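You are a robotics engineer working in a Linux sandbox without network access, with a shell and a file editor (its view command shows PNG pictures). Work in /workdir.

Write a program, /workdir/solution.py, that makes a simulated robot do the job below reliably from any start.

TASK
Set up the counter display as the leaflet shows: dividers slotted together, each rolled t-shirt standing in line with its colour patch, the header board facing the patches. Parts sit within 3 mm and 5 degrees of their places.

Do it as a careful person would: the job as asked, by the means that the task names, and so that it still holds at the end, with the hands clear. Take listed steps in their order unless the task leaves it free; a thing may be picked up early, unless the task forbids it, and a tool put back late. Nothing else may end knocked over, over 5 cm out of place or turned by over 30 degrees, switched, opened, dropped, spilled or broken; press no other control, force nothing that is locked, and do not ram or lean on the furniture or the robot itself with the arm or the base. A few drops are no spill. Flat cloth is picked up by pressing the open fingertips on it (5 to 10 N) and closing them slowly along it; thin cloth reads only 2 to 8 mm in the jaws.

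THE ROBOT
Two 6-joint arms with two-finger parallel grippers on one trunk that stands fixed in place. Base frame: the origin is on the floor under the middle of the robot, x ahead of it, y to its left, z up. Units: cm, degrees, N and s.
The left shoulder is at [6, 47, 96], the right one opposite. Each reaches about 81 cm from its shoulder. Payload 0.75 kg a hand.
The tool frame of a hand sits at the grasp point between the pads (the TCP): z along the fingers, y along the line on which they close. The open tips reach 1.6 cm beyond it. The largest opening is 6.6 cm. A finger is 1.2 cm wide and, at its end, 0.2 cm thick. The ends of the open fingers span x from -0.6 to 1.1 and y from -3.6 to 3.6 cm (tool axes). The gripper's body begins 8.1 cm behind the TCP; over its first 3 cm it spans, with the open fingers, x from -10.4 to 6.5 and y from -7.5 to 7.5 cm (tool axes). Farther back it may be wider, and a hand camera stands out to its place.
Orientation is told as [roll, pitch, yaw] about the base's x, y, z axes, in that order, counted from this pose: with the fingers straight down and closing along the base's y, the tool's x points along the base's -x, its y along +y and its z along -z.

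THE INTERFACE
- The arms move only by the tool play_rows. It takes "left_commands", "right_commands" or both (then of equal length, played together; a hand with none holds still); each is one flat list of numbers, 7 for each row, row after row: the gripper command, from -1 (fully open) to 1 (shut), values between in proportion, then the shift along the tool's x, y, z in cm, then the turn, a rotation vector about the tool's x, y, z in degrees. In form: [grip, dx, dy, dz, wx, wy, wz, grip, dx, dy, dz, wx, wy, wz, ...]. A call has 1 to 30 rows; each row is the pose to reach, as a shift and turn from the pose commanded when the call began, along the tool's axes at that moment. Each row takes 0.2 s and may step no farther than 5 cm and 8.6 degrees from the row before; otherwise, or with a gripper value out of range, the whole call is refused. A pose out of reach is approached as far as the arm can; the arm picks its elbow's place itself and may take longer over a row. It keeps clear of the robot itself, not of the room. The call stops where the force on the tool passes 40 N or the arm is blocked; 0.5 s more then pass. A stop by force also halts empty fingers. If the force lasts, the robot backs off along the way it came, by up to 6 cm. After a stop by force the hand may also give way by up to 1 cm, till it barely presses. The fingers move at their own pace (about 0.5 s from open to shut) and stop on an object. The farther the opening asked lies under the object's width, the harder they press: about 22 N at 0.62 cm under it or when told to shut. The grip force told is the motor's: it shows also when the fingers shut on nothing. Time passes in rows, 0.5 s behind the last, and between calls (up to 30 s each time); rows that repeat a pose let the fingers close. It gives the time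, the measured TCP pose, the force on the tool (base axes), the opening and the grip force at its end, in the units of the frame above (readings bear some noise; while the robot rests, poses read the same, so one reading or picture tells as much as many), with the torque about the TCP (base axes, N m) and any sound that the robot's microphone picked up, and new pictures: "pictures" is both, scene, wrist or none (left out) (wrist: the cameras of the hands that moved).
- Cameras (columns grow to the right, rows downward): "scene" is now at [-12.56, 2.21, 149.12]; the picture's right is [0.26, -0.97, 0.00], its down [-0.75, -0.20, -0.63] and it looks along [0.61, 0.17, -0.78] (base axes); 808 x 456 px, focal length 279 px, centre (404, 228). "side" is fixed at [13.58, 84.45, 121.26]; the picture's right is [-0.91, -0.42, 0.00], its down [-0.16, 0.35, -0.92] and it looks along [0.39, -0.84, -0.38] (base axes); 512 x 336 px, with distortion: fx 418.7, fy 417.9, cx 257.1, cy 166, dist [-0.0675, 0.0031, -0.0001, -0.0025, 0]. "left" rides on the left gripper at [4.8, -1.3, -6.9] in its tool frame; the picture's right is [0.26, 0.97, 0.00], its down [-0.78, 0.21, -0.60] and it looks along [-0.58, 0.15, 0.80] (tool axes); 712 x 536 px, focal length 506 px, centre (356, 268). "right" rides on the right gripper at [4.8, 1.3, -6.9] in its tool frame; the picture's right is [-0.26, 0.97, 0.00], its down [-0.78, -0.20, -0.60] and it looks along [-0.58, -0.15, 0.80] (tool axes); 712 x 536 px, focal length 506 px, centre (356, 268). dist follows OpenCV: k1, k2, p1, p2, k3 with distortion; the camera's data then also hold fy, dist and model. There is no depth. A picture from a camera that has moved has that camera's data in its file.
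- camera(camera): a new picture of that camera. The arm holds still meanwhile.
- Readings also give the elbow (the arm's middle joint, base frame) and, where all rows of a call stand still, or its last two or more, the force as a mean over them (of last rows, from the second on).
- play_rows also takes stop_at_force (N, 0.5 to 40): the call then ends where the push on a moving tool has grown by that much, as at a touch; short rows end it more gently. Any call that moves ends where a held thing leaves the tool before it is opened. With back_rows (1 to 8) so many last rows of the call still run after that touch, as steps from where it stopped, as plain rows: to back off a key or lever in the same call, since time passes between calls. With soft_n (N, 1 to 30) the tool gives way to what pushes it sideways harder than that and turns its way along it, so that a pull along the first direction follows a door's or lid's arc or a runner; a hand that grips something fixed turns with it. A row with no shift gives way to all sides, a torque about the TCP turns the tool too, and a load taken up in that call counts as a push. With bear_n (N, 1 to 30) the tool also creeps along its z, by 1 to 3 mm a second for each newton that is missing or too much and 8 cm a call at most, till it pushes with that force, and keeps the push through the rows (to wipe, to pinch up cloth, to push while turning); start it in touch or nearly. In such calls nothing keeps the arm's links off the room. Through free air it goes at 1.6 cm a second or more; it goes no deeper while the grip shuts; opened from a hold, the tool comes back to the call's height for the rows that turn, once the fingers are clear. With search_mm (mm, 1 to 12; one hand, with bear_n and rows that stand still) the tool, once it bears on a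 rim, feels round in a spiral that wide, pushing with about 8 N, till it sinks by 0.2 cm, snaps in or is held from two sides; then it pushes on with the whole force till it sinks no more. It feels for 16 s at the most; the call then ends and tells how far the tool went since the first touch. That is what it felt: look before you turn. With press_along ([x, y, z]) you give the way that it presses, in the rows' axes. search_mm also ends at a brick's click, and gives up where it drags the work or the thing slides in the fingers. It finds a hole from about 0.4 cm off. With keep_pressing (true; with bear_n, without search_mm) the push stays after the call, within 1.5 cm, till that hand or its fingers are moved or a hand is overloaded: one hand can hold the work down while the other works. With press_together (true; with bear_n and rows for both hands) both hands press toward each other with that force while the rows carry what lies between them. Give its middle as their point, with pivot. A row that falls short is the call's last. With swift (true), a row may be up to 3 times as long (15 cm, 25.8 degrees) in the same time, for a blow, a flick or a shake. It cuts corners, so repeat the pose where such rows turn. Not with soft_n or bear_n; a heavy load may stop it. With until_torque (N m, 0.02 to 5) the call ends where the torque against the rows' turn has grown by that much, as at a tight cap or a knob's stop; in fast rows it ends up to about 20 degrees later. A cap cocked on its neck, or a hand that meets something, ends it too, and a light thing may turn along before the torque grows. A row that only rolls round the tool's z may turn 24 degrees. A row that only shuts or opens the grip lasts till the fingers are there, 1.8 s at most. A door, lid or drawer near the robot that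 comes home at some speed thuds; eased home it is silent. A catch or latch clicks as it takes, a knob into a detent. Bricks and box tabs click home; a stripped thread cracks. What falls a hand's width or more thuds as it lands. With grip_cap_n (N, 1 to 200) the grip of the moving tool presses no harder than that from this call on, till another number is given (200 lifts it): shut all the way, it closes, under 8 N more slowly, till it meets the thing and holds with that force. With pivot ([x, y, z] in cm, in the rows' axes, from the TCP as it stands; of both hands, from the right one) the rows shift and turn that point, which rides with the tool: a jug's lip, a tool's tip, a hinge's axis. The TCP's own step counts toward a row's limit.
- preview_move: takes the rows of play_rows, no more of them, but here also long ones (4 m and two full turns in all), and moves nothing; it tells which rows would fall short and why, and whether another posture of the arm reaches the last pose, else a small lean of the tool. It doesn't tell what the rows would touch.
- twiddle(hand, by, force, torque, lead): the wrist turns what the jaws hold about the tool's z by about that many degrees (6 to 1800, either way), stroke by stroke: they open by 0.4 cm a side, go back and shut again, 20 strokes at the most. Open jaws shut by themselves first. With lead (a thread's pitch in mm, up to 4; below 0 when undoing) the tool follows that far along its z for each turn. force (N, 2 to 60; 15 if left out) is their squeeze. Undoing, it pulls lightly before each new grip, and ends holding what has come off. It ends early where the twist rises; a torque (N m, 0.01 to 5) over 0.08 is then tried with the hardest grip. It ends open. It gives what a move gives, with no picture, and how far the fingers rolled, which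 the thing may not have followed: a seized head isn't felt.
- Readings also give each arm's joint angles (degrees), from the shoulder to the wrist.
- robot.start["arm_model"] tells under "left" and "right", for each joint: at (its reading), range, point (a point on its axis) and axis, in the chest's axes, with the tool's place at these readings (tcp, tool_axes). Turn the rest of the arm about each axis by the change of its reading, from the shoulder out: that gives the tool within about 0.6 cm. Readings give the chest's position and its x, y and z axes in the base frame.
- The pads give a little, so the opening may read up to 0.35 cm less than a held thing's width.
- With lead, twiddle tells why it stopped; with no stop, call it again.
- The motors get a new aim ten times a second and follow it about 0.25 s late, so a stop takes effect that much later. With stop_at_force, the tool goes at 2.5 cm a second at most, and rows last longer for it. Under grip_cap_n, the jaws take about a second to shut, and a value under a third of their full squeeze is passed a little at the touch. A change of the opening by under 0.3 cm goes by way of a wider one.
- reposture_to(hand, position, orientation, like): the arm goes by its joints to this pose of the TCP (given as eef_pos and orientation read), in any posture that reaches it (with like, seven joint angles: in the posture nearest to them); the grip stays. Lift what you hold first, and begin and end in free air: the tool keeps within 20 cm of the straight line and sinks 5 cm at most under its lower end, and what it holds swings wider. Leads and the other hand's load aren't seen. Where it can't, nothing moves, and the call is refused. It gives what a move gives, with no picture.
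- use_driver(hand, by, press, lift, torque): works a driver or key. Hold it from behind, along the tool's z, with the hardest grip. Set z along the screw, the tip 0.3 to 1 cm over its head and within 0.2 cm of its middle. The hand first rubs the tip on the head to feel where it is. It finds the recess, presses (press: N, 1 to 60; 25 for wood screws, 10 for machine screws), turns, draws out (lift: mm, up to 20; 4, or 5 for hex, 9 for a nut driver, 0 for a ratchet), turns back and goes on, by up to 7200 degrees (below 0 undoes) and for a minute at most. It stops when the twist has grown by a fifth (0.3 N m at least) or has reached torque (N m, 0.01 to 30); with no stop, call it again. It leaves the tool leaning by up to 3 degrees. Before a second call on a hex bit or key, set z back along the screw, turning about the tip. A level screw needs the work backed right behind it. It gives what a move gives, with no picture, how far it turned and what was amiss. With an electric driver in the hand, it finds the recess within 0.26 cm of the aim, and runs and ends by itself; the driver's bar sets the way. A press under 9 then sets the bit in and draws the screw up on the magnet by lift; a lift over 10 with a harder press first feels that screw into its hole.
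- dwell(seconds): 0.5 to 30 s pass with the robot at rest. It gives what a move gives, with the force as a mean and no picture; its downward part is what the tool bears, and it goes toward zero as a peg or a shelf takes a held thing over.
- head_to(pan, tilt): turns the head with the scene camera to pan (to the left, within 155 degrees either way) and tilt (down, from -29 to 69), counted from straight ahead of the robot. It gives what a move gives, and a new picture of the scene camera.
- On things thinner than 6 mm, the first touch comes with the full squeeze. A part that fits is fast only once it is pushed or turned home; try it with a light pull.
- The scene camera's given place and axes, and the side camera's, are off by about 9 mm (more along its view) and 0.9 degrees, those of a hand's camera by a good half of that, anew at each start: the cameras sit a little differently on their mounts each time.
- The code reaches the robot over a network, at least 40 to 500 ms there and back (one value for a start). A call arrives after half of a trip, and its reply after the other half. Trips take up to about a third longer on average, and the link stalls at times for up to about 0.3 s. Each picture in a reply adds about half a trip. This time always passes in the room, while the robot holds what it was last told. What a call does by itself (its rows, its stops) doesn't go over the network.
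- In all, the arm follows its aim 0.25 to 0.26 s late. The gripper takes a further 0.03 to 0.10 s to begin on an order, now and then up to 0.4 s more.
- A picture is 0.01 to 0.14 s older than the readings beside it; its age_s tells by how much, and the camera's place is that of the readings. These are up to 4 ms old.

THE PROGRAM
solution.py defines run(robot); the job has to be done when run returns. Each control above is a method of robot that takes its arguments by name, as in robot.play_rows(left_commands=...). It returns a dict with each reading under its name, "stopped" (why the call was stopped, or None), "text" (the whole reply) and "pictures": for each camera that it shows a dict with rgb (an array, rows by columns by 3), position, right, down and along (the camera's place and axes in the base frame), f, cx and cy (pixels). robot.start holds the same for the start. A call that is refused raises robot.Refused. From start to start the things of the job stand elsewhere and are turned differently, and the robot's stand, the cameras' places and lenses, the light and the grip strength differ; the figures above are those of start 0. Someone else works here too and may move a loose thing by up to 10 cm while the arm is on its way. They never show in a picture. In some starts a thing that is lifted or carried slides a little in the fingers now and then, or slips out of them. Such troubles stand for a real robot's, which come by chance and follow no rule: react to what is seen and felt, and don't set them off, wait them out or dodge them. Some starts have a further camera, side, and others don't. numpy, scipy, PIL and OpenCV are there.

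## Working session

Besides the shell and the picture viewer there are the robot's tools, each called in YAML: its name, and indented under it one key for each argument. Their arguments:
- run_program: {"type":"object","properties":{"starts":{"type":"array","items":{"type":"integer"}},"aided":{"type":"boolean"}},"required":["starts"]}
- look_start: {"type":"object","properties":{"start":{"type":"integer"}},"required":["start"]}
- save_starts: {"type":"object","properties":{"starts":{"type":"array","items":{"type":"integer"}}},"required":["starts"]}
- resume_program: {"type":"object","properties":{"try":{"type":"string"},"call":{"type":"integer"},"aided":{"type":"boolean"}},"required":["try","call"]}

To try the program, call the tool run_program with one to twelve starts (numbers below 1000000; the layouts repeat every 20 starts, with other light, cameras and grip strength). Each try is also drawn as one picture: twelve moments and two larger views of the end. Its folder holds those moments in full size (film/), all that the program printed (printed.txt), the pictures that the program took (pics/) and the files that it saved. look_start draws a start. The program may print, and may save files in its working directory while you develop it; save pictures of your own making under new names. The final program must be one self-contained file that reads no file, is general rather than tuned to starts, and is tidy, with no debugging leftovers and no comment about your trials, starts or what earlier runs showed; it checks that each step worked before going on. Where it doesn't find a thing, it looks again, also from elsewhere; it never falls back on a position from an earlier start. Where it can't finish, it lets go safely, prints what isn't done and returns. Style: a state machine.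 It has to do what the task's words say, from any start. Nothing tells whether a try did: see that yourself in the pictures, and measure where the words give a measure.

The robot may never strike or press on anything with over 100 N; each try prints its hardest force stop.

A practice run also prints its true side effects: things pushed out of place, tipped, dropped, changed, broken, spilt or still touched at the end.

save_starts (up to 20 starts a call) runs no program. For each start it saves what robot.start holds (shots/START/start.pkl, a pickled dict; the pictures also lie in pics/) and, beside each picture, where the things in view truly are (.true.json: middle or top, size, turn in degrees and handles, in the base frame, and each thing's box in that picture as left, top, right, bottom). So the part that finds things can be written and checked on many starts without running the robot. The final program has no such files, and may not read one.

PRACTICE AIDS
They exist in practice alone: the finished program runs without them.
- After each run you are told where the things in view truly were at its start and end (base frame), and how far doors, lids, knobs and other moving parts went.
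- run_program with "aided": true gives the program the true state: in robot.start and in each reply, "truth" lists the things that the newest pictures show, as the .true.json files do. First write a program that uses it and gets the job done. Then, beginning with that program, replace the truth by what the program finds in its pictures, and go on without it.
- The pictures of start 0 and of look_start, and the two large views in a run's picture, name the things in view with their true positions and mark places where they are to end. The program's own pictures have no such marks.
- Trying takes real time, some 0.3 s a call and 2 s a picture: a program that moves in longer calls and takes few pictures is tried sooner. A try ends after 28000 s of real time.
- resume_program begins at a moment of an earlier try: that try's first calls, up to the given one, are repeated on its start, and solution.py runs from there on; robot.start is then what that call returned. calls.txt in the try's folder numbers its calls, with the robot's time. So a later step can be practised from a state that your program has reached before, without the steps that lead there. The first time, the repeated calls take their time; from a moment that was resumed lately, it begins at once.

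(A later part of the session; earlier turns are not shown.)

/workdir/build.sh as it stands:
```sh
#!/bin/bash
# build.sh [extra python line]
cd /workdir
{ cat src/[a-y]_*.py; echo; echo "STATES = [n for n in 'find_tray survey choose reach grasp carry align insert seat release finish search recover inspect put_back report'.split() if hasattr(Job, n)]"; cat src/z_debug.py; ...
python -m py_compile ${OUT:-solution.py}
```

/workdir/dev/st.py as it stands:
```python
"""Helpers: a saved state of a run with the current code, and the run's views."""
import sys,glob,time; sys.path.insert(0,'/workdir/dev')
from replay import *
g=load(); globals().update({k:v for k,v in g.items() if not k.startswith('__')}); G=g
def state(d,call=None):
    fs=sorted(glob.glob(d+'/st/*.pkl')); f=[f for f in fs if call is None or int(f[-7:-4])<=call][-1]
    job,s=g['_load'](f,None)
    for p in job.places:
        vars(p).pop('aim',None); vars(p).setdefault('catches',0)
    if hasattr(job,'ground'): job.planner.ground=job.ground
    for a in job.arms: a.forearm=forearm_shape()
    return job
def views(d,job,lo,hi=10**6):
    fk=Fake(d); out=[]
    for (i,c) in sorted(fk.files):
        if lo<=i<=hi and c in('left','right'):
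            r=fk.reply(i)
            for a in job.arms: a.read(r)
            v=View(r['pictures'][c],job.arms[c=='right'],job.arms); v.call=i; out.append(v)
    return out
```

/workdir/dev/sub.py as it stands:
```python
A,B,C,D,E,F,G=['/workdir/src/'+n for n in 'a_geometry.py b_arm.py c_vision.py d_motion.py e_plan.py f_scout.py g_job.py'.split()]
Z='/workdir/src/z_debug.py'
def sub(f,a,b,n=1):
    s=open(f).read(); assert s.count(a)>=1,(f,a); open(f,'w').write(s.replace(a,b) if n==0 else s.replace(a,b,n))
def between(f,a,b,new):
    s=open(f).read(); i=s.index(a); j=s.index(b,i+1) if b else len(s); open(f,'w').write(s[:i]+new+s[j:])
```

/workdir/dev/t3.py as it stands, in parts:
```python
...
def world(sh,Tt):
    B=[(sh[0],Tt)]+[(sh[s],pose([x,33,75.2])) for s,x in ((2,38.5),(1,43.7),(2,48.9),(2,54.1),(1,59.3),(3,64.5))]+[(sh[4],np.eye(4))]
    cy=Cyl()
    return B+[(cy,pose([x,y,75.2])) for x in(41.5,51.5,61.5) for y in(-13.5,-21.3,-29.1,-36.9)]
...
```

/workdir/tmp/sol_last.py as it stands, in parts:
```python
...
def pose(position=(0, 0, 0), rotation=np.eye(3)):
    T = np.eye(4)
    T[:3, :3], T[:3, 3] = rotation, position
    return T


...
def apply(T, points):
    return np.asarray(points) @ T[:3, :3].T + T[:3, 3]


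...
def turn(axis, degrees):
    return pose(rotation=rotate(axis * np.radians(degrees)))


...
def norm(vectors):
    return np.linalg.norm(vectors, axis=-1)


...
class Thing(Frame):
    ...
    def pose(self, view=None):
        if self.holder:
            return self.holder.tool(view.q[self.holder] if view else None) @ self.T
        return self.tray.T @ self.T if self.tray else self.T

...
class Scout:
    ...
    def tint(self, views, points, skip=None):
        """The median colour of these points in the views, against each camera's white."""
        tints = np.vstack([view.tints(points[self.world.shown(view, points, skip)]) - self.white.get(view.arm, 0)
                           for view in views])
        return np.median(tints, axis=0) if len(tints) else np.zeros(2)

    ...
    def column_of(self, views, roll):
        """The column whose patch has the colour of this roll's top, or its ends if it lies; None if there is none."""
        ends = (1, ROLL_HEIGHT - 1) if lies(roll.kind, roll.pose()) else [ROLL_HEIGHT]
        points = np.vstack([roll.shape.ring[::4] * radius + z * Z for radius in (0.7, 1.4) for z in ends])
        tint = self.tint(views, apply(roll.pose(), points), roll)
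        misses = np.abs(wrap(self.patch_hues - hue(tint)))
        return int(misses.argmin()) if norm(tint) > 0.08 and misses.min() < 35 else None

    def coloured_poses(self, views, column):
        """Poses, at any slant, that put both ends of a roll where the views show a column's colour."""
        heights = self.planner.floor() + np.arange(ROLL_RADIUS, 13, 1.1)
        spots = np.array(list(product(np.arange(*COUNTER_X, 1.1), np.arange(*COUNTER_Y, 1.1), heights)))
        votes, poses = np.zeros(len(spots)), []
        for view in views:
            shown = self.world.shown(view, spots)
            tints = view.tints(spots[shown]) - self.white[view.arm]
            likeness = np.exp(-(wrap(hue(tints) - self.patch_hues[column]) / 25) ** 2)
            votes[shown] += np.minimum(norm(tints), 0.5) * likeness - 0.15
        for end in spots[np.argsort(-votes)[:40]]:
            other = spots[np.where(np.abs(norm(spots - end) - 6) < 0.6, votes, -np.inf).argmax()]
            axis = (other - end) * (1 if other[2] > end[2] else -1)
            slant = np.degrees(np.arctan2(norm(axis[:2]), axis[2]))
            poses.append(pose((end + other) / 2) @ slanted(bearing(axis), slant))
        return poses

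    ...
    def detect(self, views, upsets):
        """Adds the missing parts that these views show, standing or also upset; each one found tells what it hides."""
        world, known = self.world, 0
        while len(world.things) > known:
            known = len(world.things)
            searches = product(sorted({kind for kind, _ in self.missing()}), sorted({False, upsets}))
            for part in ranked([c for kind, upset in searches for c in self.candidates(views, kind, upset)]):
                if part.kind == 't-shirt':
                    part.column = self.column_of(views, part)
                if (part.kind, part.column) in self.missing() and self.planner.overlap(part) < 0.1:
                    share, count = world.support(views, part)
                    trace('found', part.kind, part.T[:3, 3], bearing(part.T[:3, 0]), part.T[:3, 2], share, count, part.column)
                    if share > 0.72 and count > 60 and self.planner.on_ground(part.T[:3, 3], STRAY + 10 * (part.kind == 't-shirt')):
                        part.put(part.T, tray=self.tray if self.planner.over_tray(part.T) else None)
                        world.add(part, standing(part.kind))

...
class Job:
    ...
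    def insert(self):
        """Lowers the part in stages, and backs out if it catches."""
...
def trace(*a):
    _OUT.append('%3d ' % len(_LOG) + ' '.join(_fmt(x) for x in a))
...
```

```bash
cd /workdir; for s in 0 2; do echo == $s; grep -E "SWING [^0]|\*:|SETB|put_back|== plan|found" runs/016_start$s/trace.txt | grep -v "t-shirt" | awk '/SWING/{c=16} c-->0' | cut -c1-170; done
```

```text
== 0
 26 SWING -32
 39  look 39 r cam 0.01 tr:0.93/882 lo*:0.31/181 he:0.42/149 [-0.00 0.00 -0.00 -0.00 -0.00 0.00] 0.8s
 39  look 39 r cam 0.01 tr:0.93/880 lo*:0.88/157 he:0.48/130 [3.15 -0.01 -1.42 -0.03 20.02 -0.24] 0.8s
 39 SETBACK long divider at (2.4, 0.0) in the tray this grip no longer suits the place
 39 carry -> put_back t=215 w 0.23
 50 put_back -> choose t=253 w 2.65
 50 == plan left lo [43.75 32.57 75.31] -> [53.74 3.51 75.79] cost 3.54 tilt 25 grip [-0.00 2.69 4.12] yaw [-90.34 -90.39] str [37.83 57.58] q 26 114 38 45; 59 47 25 62;
 59  look 59 r cam 0.00 tr:0.95/883 lo*:0.83/192 he:0.54/157 [0.03 0.00 0.22 -0.30 0.38 0.01] 1.0s
 60  look 60 l cam 0.01 tr:0.65/122 lo*:0.90/60 [0.04 0.00 -0.00 0.35 -0.01 -0.15] 0.4s
 63  look 63 r cam 0.01 tr:0.98/703 lo*:0.90/175 he:0.43/81 [0.00 0.01 -0.01 -0.11 0.37 -0.07] 0.9s
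 65  look 65 r cam 0.00 tr:0.98/756 lo*:0.87/167 he:0.42/78 [0.03 0.01 0.04 -0.04 -0.08 -0.04] 1.0s
 67  look 67 r cam 0.00 tr:0.97/749 lo*:0.90/152 he:0.36/72 [-0.01 0.01 -0.01 -0.17 -0.00 0.06] 0.9s
 69  look 69 r cam 0.00 tr:0.98/746 lo*:0.93/136 he:0.56/64 [-0.01 0.02 -0.05 -0.31 -0.03 0.09] 0.5s
 73 == plan left lo [59.32 32.48 75.12] -> [48.44 3.54 75.79] cost 17.46 tilt 45 grip [-0.00 7.07 4.99] yaw [-90.40 -90.36] str [53.77 47.90] q 54 66 47 75; 43 86 62 46;
 75 SETBACK long divider at (-2.9, 0.0) in the tray a part is not where it was
103 found header board [64.51 32.54 75.06] -0.54 [0.07 -0.00 1.00] 0.85 1780 None
136 SWING -35
146  look 146 r cam 0.00 tr:0.98/803 sh*:0.18/152 sh:0.62/42 [0.00 0.00 -0.00 0.00 -0.00 -0.00] 0.9s
146  look 146 r cam 0.00 tr:0.98/803 sh*:0.29/102 sh:0.62/42 [-0.00 -0.00 -0.00 0.00 0.00 0.00] 0.7s
146  look 146 r cam 0.00 tr:0.98/803 sh*:0.87/106 sh:0.62/42 [0.84 0.00 -0.78 -0.29 20.41 -0.08] 0.4s
146 SETBACK short divider at (-0.2, 5.3) in the tray this grip no longer suits the place
146 carry -> put_back t=729 w 0.23
152 put_back -> choose t=755 w 2.62
152 == plan left sh [48.96 32.60 75.17] -> [51.13 8.83 75.79] cost 2.08 tilt 10 grip [0.00 -0.60 4.14] yaw [-90.60 -0.38] str [44.39 56.88] q 33 97 14 49; 55 51 -6 67;
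159  look 159 r cam 0.00 tr:0.98/804 sh*:0.84/151 sh:0.55/42 [-0.01 0.01 0.09 -0.24 0.61 0.04] 1.0s
160  look 160 l cam 0.01 tr:0.61/84 sh*:0.78/50 [-0.03 -0.01 0.04 0.49 -0.04 0.02] 0.4s
166  look 166 r cam 0.00 tr:0.98/665 sh*:0.76/123 sh:0.55/42 [-0.02 0.01 0.01 -0.12 -0.33 -0.09] 1.0s
168  look 168 r cam 0.00 tr:0.98/707 sh*:0.78/91 sh:0.55/42 [0.00 0.00 -0.00 -0.04 0.10 0.02] 0.9s
170  look 170 r cam 0.00 tr:0.98/677 sh*:0.76/72 sh:0.55/42 [0.07 0.00 -0.02 -0.05 0.24 0.05] 0.9s
172  look 172 r cam 0.00 tr:0.98/657 sh*:0.78/51 sh:0.55/42 [-0.01 0.00 -0.01 -0.03 0.09 -0.02] 0.9s
176 == plan left sh [38.49 32.61 75.14] -> [51.09 3.53 75.79] cost 3.72 tilt 15 grip [0.00 -4.49 4.14] yaw [-90.40 -0.39] str [33.00 55.92] q 18 125 26 38; 53 56 -12 62;
176 SWING 25
189  look 189 r cam 0.00 tr:0.97/772 sh*:0.80/107 [-1.35 0.01 -1.89 -0.12 -24.60 -0.42] 0.7s
189 SETBACK short divider at (-0.2, 0.0) in the tray this grip no longer suits the place
189 carry -> put_back t=911 w 0.23
197 put_back -> choose t=938 w 2.62
197 == plan left sh [38.44 32.75 75.16] -> [51.08 3.52 75.79] cost 3.70 tilt 15 grip [0.00 4.49 4.14] yaw [-90.20 -0.35] str [32.99 55.93] q 18 125 26 38; 53 56 -12 62;
207  look 207 r cam 0.00 tr:0.96/773 sh*:0.85/149 [0.12 0.00 0.15 -0.03 -0.00 -0.03] 0.7s
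208  look 208 l cam 0.00 tr:0.69/85 sh*:0.80/54 he:0.44/18 [-0.03 -0.01 0.05 0.18 -0.05 0.08] 0.6s
211  look 211 r cam 0.00 tr:0.98/620 sh*:0.89/92 [0.01 0.01 -0.03 -0.06 -0.04 -0.07] 0.6s
213  look 213 r cam 0.00 tr:0.97/590 sh*:0.76/68 [0.02 0.01 0.02 -0.13 0.23 -0.02] 0.6s
215  look 215 r cam 0.00 tr:0.98/546 sh*:0.74/46 [-0.00 0.01 0.01 -0.06 -0.08 -0.01] 0.5s
217  look 217 r cam 0.00 tr:0.98/550 sh*:0.83/24 [-0.02 0.00 0.03 -0.05 0.02 -0.01] 0.5s
221 == plan left sh [54.11 32.51 75.13] -> [51.05 -1.77 75.79] cost 5.95 tilt 25 grip [-0.00 -4.19 4.12] yaw [-90.41 -0.35] str [48.16 58.31] q 40 86 31 58; 61 42 -22 64;
232  look 232 r cam 0.00 tr:0.98/753 sh*:0.90/120 [0.06 -0.00 0.02 -0.03 0.18 0.05] 0.6s
233  look 233 l cam 0.01 tr:0.94/127 sh*:0.78/58 [-0.05 -0.00 0.05 0.28 -0.08 -0.13] 0.4s
239  look 239 r cam 0.00 tr:0.98/591 sh*:0.76/38 he:0.47/15 [-0.00 0.00 -0.07 -0.01 -0.37 0.02] 0.8s
== 2
 26 SWING -32
 35  look 35 r cam 0.01 tr:0.88/918 lo*:0.30/183 [0.00 0.00 -0.00 -0.00 0.00 0.00] 1.2s
 35  look 35 r cam 0.01 tr:0.88/918 lo*:0.34/179 [0.00 -0.00 -0.00 0.00 0.00 0.00] 0.9s
 35  look 35 r cam 0.01 tr:0.91/878 lo*:0.87/164 [1.22 0.03 -0.11 0.10 17.17 0.11] 0.4s
 35 SETBACK long divider at (2.4, 0.0) in the tray this grip no longer suits the place
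 35 carry -> put_back t=207 w 0.20
 41 put_back -> choose t=232 w 2.60
 41 == plan left lo [44.21 32.92 75.01] -> [54.36 3.84 75.62] cost 3.77 tilt 25 grip [-0.00 -2.69 4.12] yaw [-90.07 -90.22] str [38.31 58.02] q 26 113 35 46; 60 45 22 64;
 47  look 47 r cam 0.01 tr:0.92/918 lo*:0.79/192 [-0.00 0.02 0.06 -0.62 0.23 0.21] 0.6s
 48  look 48 l cam 0.01 tr:0.80/88 lo*:0.95/38 [0.06 0.00 0.01 0.48 0.01 -0.22] 0.3s
 52  look 52 r cam 0.01 tr:0.96/720 lo*:0.87/174 [-0.04 0.01 0.03 -0.11 0.08 0.02] 0.6s
 54  look 54 r cam 0.01 tr:0.97/789 lo*:0.87/164 [-0.02 0.01 0.01 -0.10 -0.31 -0.05] 0.6s
 56  look 56 r cam 0.01 tr:0.97/783 lo*:0.87/149 [0.01 0.02 -0.01 -0.22 0.03 0.03] 0.6s
 58  look 58 r cam 0.00 tr:0.96/781 lo*:0.81/98 [0.00 0.01 -0.02 -0.14 0.23 0.14] 0.6s
 62 == plan left lo [59.87 32.83 74.95] -> [49.05 3.87 75.62] cost 17.24 tilt 45 grip [-0.00 7.07 4.99] yaw [-90.27 -90.21] str [54.31 48.35] q 54 64 45 76; 43 86 60 47;
 70  look 70 r cam 0.00 tr:0.95/856 lo*:0.78/206 [-0.03 -0.00 -0.06 -0.42 0.16 0.35] 0.7s
 95 SWING -35
108  look 108 r cam 0.00 tr:0.93/841 sh*:0.18/146 [0.00 -0.00 0.00 -0.00 0.00 -0.00] 1.0s
108  look 108 r cam 0.00 tr:0.93/841 sh*:0.24/141 [0.00 -0.00 -0.00 -0.00 0.00 -0.00] 0.9s
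108  look 108 r cam 0.00 tr:0.93/841 sh*:0.32/107 [0.00 -0.00 0.00 0.00 0.00 0.00] 0.8s
108  look 108 r cam 0.00 tr:0.93/841 sh*:0.22/174 he:0.62/94 [0.00 -0.00 0.00 -0.00 0.00 -0.00] 0.8s
108  look 108 r cam 0.00 tr:0.93/841 sh*:0.92/106 [0.22 0.01 -0.19 -0.09 5.06 0.09] 0.5s
108 SETBACK short divider at (-0.2, 5.3) in the tray this grip no longer suits the place
108 carry -> put_back t=555 w 0.20
114 put_back -> choose t=585 w 2.60
114 == plan left sh [38.98 33.02 75.01] -> [51.72 9.16 75.62] cost 2.17 tilt 10 grip [0.00 0.60 4.14] yaw [-90.31 -0.21] str [34.99 57.26] q 20 121 14 39; 56 50 -8 68;
123  look 123 r cam 0.00 tr:0.93/841 sh*:0.82/150 [0.06 -0.01 -0.02 0.27 -0.84 -0.34] 0.6s
124  look 124 l cam 0.01 tr:0.71/86 sh*:0.96/23 [-0.02 0.02 0.07 -0.25 -0.06 0.23] 0.4s
130  look 130 r cam 0.00 tr:0.97/702 sh*:0.78/130 [0.06 0.00 0.01 -0.05 0.55 -0.11] 0.6s
132  look 132 r cam 0.00 tr:0.98/741 sh*:0.66/97 [0.01 0.01 -0.03 -0.10 -0.03 0.04] 0.6s
132  look 132 r cam 0.00 tr:0.98/741 sh*:0.65/96 [0.01 0.00 -0.04 -0.10 -0.05 -0.00] 0.4s
134  look 134 r cam 0.00 tr:0.96/714 sh*:0.76/72 [0.07 0.00 0.01 -0.05 0.01 0.11] 0.5s
142 SWING 25
152  look 152 r cam 0.00 tr:0.92/813 sh*:0.79/110 he:0.59/61 [-1.37 0.01 -1.91 -0.23 -24.67 -0.16] 0.6s
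152 SETBACK short divider at (-0.2, 0.0) in the tray this grip no longer suits the place
152 carry -> put_back t=756 w 0.23
161 put_back -> choose t=788 w 2.62
161 == plan left sh [49.49 32.85 75.23] -> [51.71 3.86 75.62] cost 3.74 tilt 15 grip [0.00 -4.49 4.14] yaw [-90.26 -0.19] str [43.68 56.27] q 31 99 19 50; 54 55 -14 63;
168  look 168 r cam 0.00 tr:0.93/806 sh*:0.81/151 [0.15 -0.02 0.22 0.23 0.18 0.46] 0.7s
169  look 169 l cam 0.01 tr:0.78/64 sh*:0.74/31 [0.03 -0.05 -0.01 0.53 0.07 -0.17] 0.4s
173  look 173 r cam 0.00 tr:0.95/651 sh*:0.88/93 [-0.00 0.00 0.04 -0.06 0.01 0.00] 0.5s
175  look 175 r cam 0.00 tr:0.95/616 sh*:0.70/64 [0.01 0.00 0.02 -0.03 0.21 -0.01] 0.6s
175  look 175 r cam 0.00 tr:0.95/615 sh*:0.70/64 [0.01 0.00 0.02 -0.03 0.22 -0.01] 0.4s
177  look 177 r cam 0.00 tr:0.95/566 sh*:0.64/44 [0.01 0.01 -0.01 -0.07 -0.03 -0.06] 0.5s
179  look 179 r cam 0.00 tr:0.95/575 lo:0.58/65 sh*:0.74/23 [-0.02 0.01 0.01 -0.03 -0.03 -0.07] 0.5s
183 == plan left sh [54.65 32.86 74.97] -> [51.70 -1.45 75.62] cost 6.12 tilt 30 grip [-0.00 -4.29 4.10] yaw [-90.23 -0.22] str [48.58 57.71] q 42 85 34 60; 60 47 -30 61;
193  look 193 r cam 0.00 tr:0.92/798 sh*:0.78/108 he:0.53/55 [-0.04 -0.03 0.02 0.43 0.06 0.27] 0.9s
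194  look 194 l cam 0.01 tr:0.97/120 sh*:0.65/34 [0.04 -0.03 -0.04 0.07 -0.05 -0.09] 0.5s
```

```bash
cd /workdir; ls runs/014_start56/film runs/014_start56/ov | tr '\n' ' ' | cut -c1-900; python - <<'E'
import cv2,glob,numpy as np
fs=['runs/014_start56/ov/014.jpg','runs/014_start56/ov/013.jpg']
import os
fs=sorted(glob.glob('runs/014_start56/ov/*.jpg'))
ims=[cv2.imread(f) for f in (fs[5],fs[6],fs[-1],fs[-4])]
cv2.imwrite('tmp/m.jpg',np.vstack([np.hstack(ims[:2]),np.hstack(ims[2:])]))
E
```

```text
runs/014_start56/film: 00_0s.png 01_37s.png 02_81s.png 03_131s.png 04_263s.png 05_377s.png 06_632s.png 07_902s.png 08_1193s.png 09_1409s.png 10_1649s.png 11_1831s.png  runs/014_start56/ov: 006.jpg 007.jpg 009.jpg 011.jpg 013.jpg 014.jpg 015.jpg 016.jpg 018.jpg 019.jpg 020.jpg 021.jpg 022.jpg 023.jpg 024.jpg 025.jpg 027.jpg 033.jpg 034.jpg 037.jpg 039.jpg 041.jpg 043.jpg 046.jpg 047.jpg 049.jpg 055.jpg 056.jpg 059.jpg 061.jpg 063.jpg 065.jpg 067.jpg 070.jpg 071.jpg 074.jpg 075.jpg 077.jpg 079.jpg 080.jpg 081.jpg 083.jpg 092.jpg 093.jpg 097.jpg 099.jpg 101.jpg 103.jpg 106.jpg 107.jpg 109.jpg 116.jpg 117.jpg 123.jpg 125.jpg 127.jpg 129.jpg 132.jpg 133.jpg 135.jpg 143.jpg 144.jpg 148.jpg 150.jpg 152.jpg 154.jpg 157.jpg 158.jpg 163.jpg 164.jpg 166.jpg 168.jpg 169.jpg 170.jpg 172.jpg 178.jpg 179.jpg 182.jpg 185.jpg 186.jpg 188.jpg 195.jpg 196.jpg 201.jpg 203.jpg 206.jpg 207.jpg 209.jpg 216.jpg
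```

View /workdir/tmp/m.jpg

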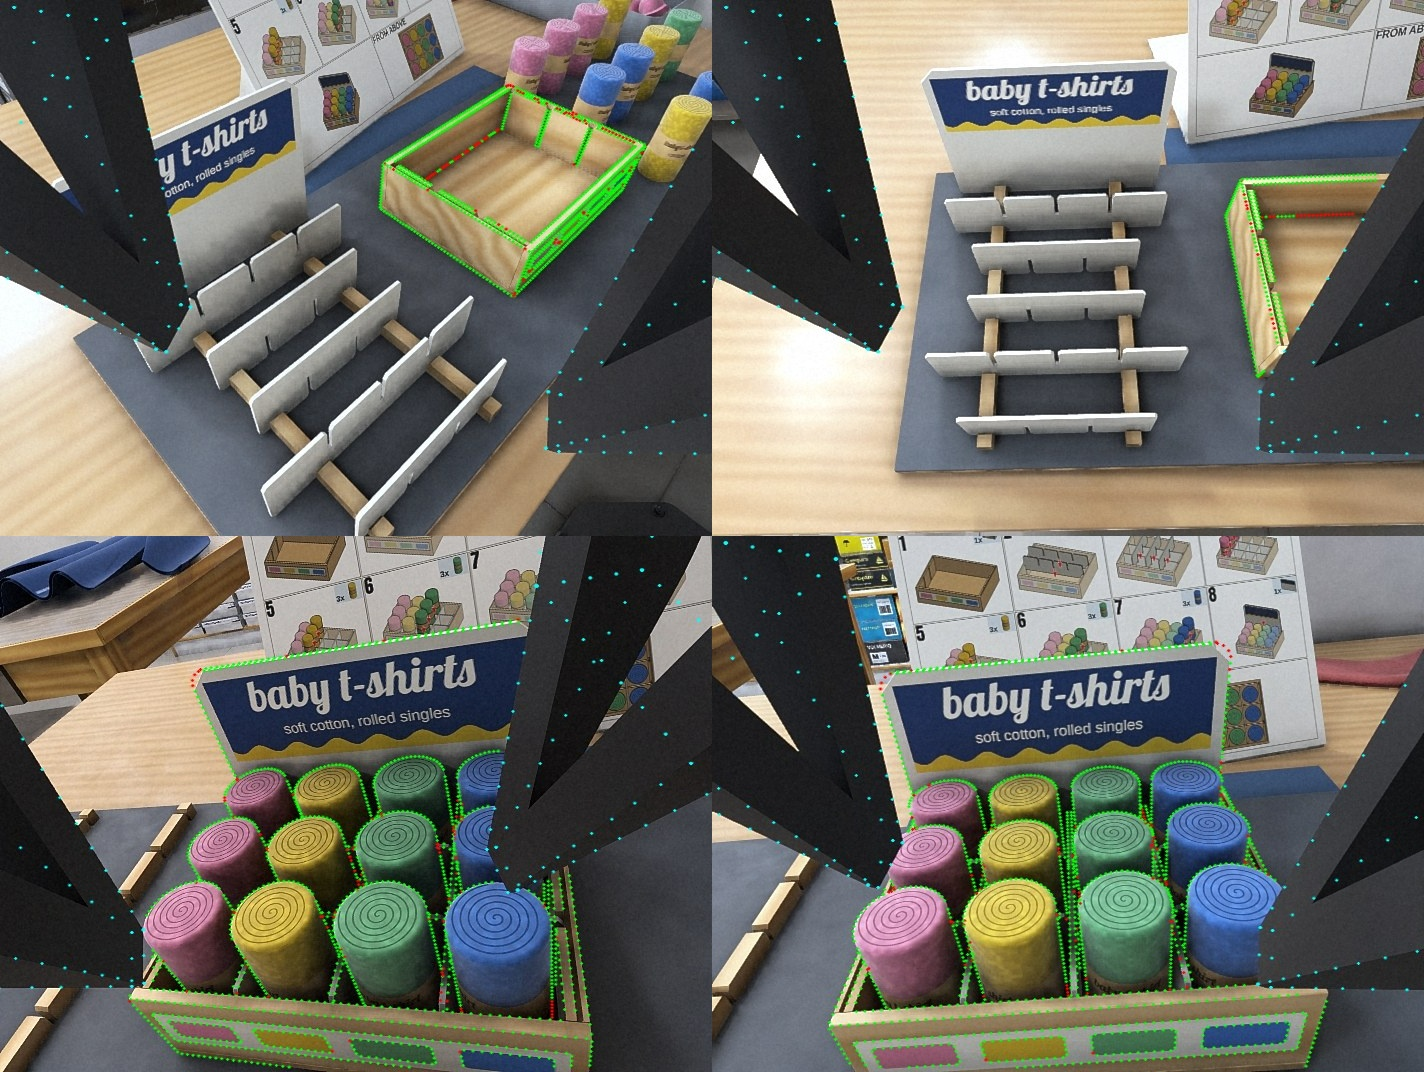

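```bash
cd /workdir; cat > tmp/e2.py <<'E'
import sys; sys.path.insert(0,'dev')
from sub import *
sub(F,"""    def coloured_poses(self""",'''    def shows_print(self, views, header):
        """Whether the side of the header that the views show is the printed one."""
        points = [(0, y, header.shape.height - depth) for y, depth in product(range(-9, 10), range(1, 6))]
        trace('print', self.tint(views, apply(header.pose(), points), header))
        return norm(self.tint(views, apply(header.pose(), points), header)) > 0.2

    def coloured_poses(self''')
sub(F,"""                    part.column = self.column_of(views, part)
""","""                    part.column = self.column_of(views, part)
                elif part.kind == 'header board' and not self.shows_print(views, part):
                    part.T = part.T @ turn(Z, 180)
""")
E
python tmp/e2.py; cat > tmp/p3.py <<'E'
import sys; sys.path.insert(0,'dev')
from st import *
for s in sys.argv[1:]:
    d='runs/'+s; job=state(d,30); vs=[v for v in views(d,job,1,25)]
    vs=[v for v in vs if v.arm.name=='left'][-3:]+[v for v in vs if v.arm.name=='right'][-3:]
    h=[t for t in job.world.things if t.kind=='header board'][0]
    lo=[(0,y,h.shape.height-z) for y in range(-9,10) for z in range(8,11)]
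    job.scout.shows_print(vs,h); print(s,G['_OUT'][-1],job.scout.tint(vs,apply(h.pose(),lo),h))
E
python tmp/p3.py $(cd runs; ls -d 013* 014*)
```

```text
013_start45   0 print [-0.23 -0.22] [-0.   -0.01]
013_start46   0 print [-0.27 -0.29] [0.01 0.02]
013_start47   0 print [-0.19 -0.21] [-0.  0.]
013_start48   0 print [-0.30 -0.28] [-0.01 -0.  ]
013_start49   0 print [-0.23 -0.23] [0.02 0.01]
013_start50   0 print [-0.17 -0.17] [0.01 0.  ]
013_start51   0 print [-0.23 -0.22] [-0.02 -0.02]
013_start52   0 print [-0.23 -0.24] [0. 0.]
014_start53   0 print [-0.27 -0.26] [ 0.01 -0.  ]
014_start54   0 print [-0.27 -0.26] [-0.01 -0.01]
014_start55   0 print [-0.29 -0.26] [-0.  0.]
014_start56   0 print [-0.30 -0.29] [-0. -0.]
014_start57   0 print [-0.27 -0.30] [-0.01 -0.  ]
014_start58   0 print [-0.32 -0.30] [-0. -0.]
014_start59   0 print [-0.31 -0.29] [-0.03 -0.01]
014_start60   0 print [-0.23 -0.24] [0.01 0.01]
014_start61   0 print [-0.45 -0.38] [-0.01 -0.01]
014_start62   0 print [-0.39 -0.35] [-0.03 -0.02]
014_start63   0 print [-0.26 -0.26] [-0.01 -0.02]
014_start64   0 print [-0.20 -0.21] [0.01 0.  ]
```

```bash
cd /workdir; sed -i 's/header)) > 0.2$/header)) > 0.1/' src/f_scout.py; grep -n "header)) >" src/f_scout.py; ./build.sh; mkdir -p bak/v7; cp src/*.py bak/v7/
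```

```text
65:        return norm(self.tint(views, apply(header.pose(), points), header)) > 0.1
```

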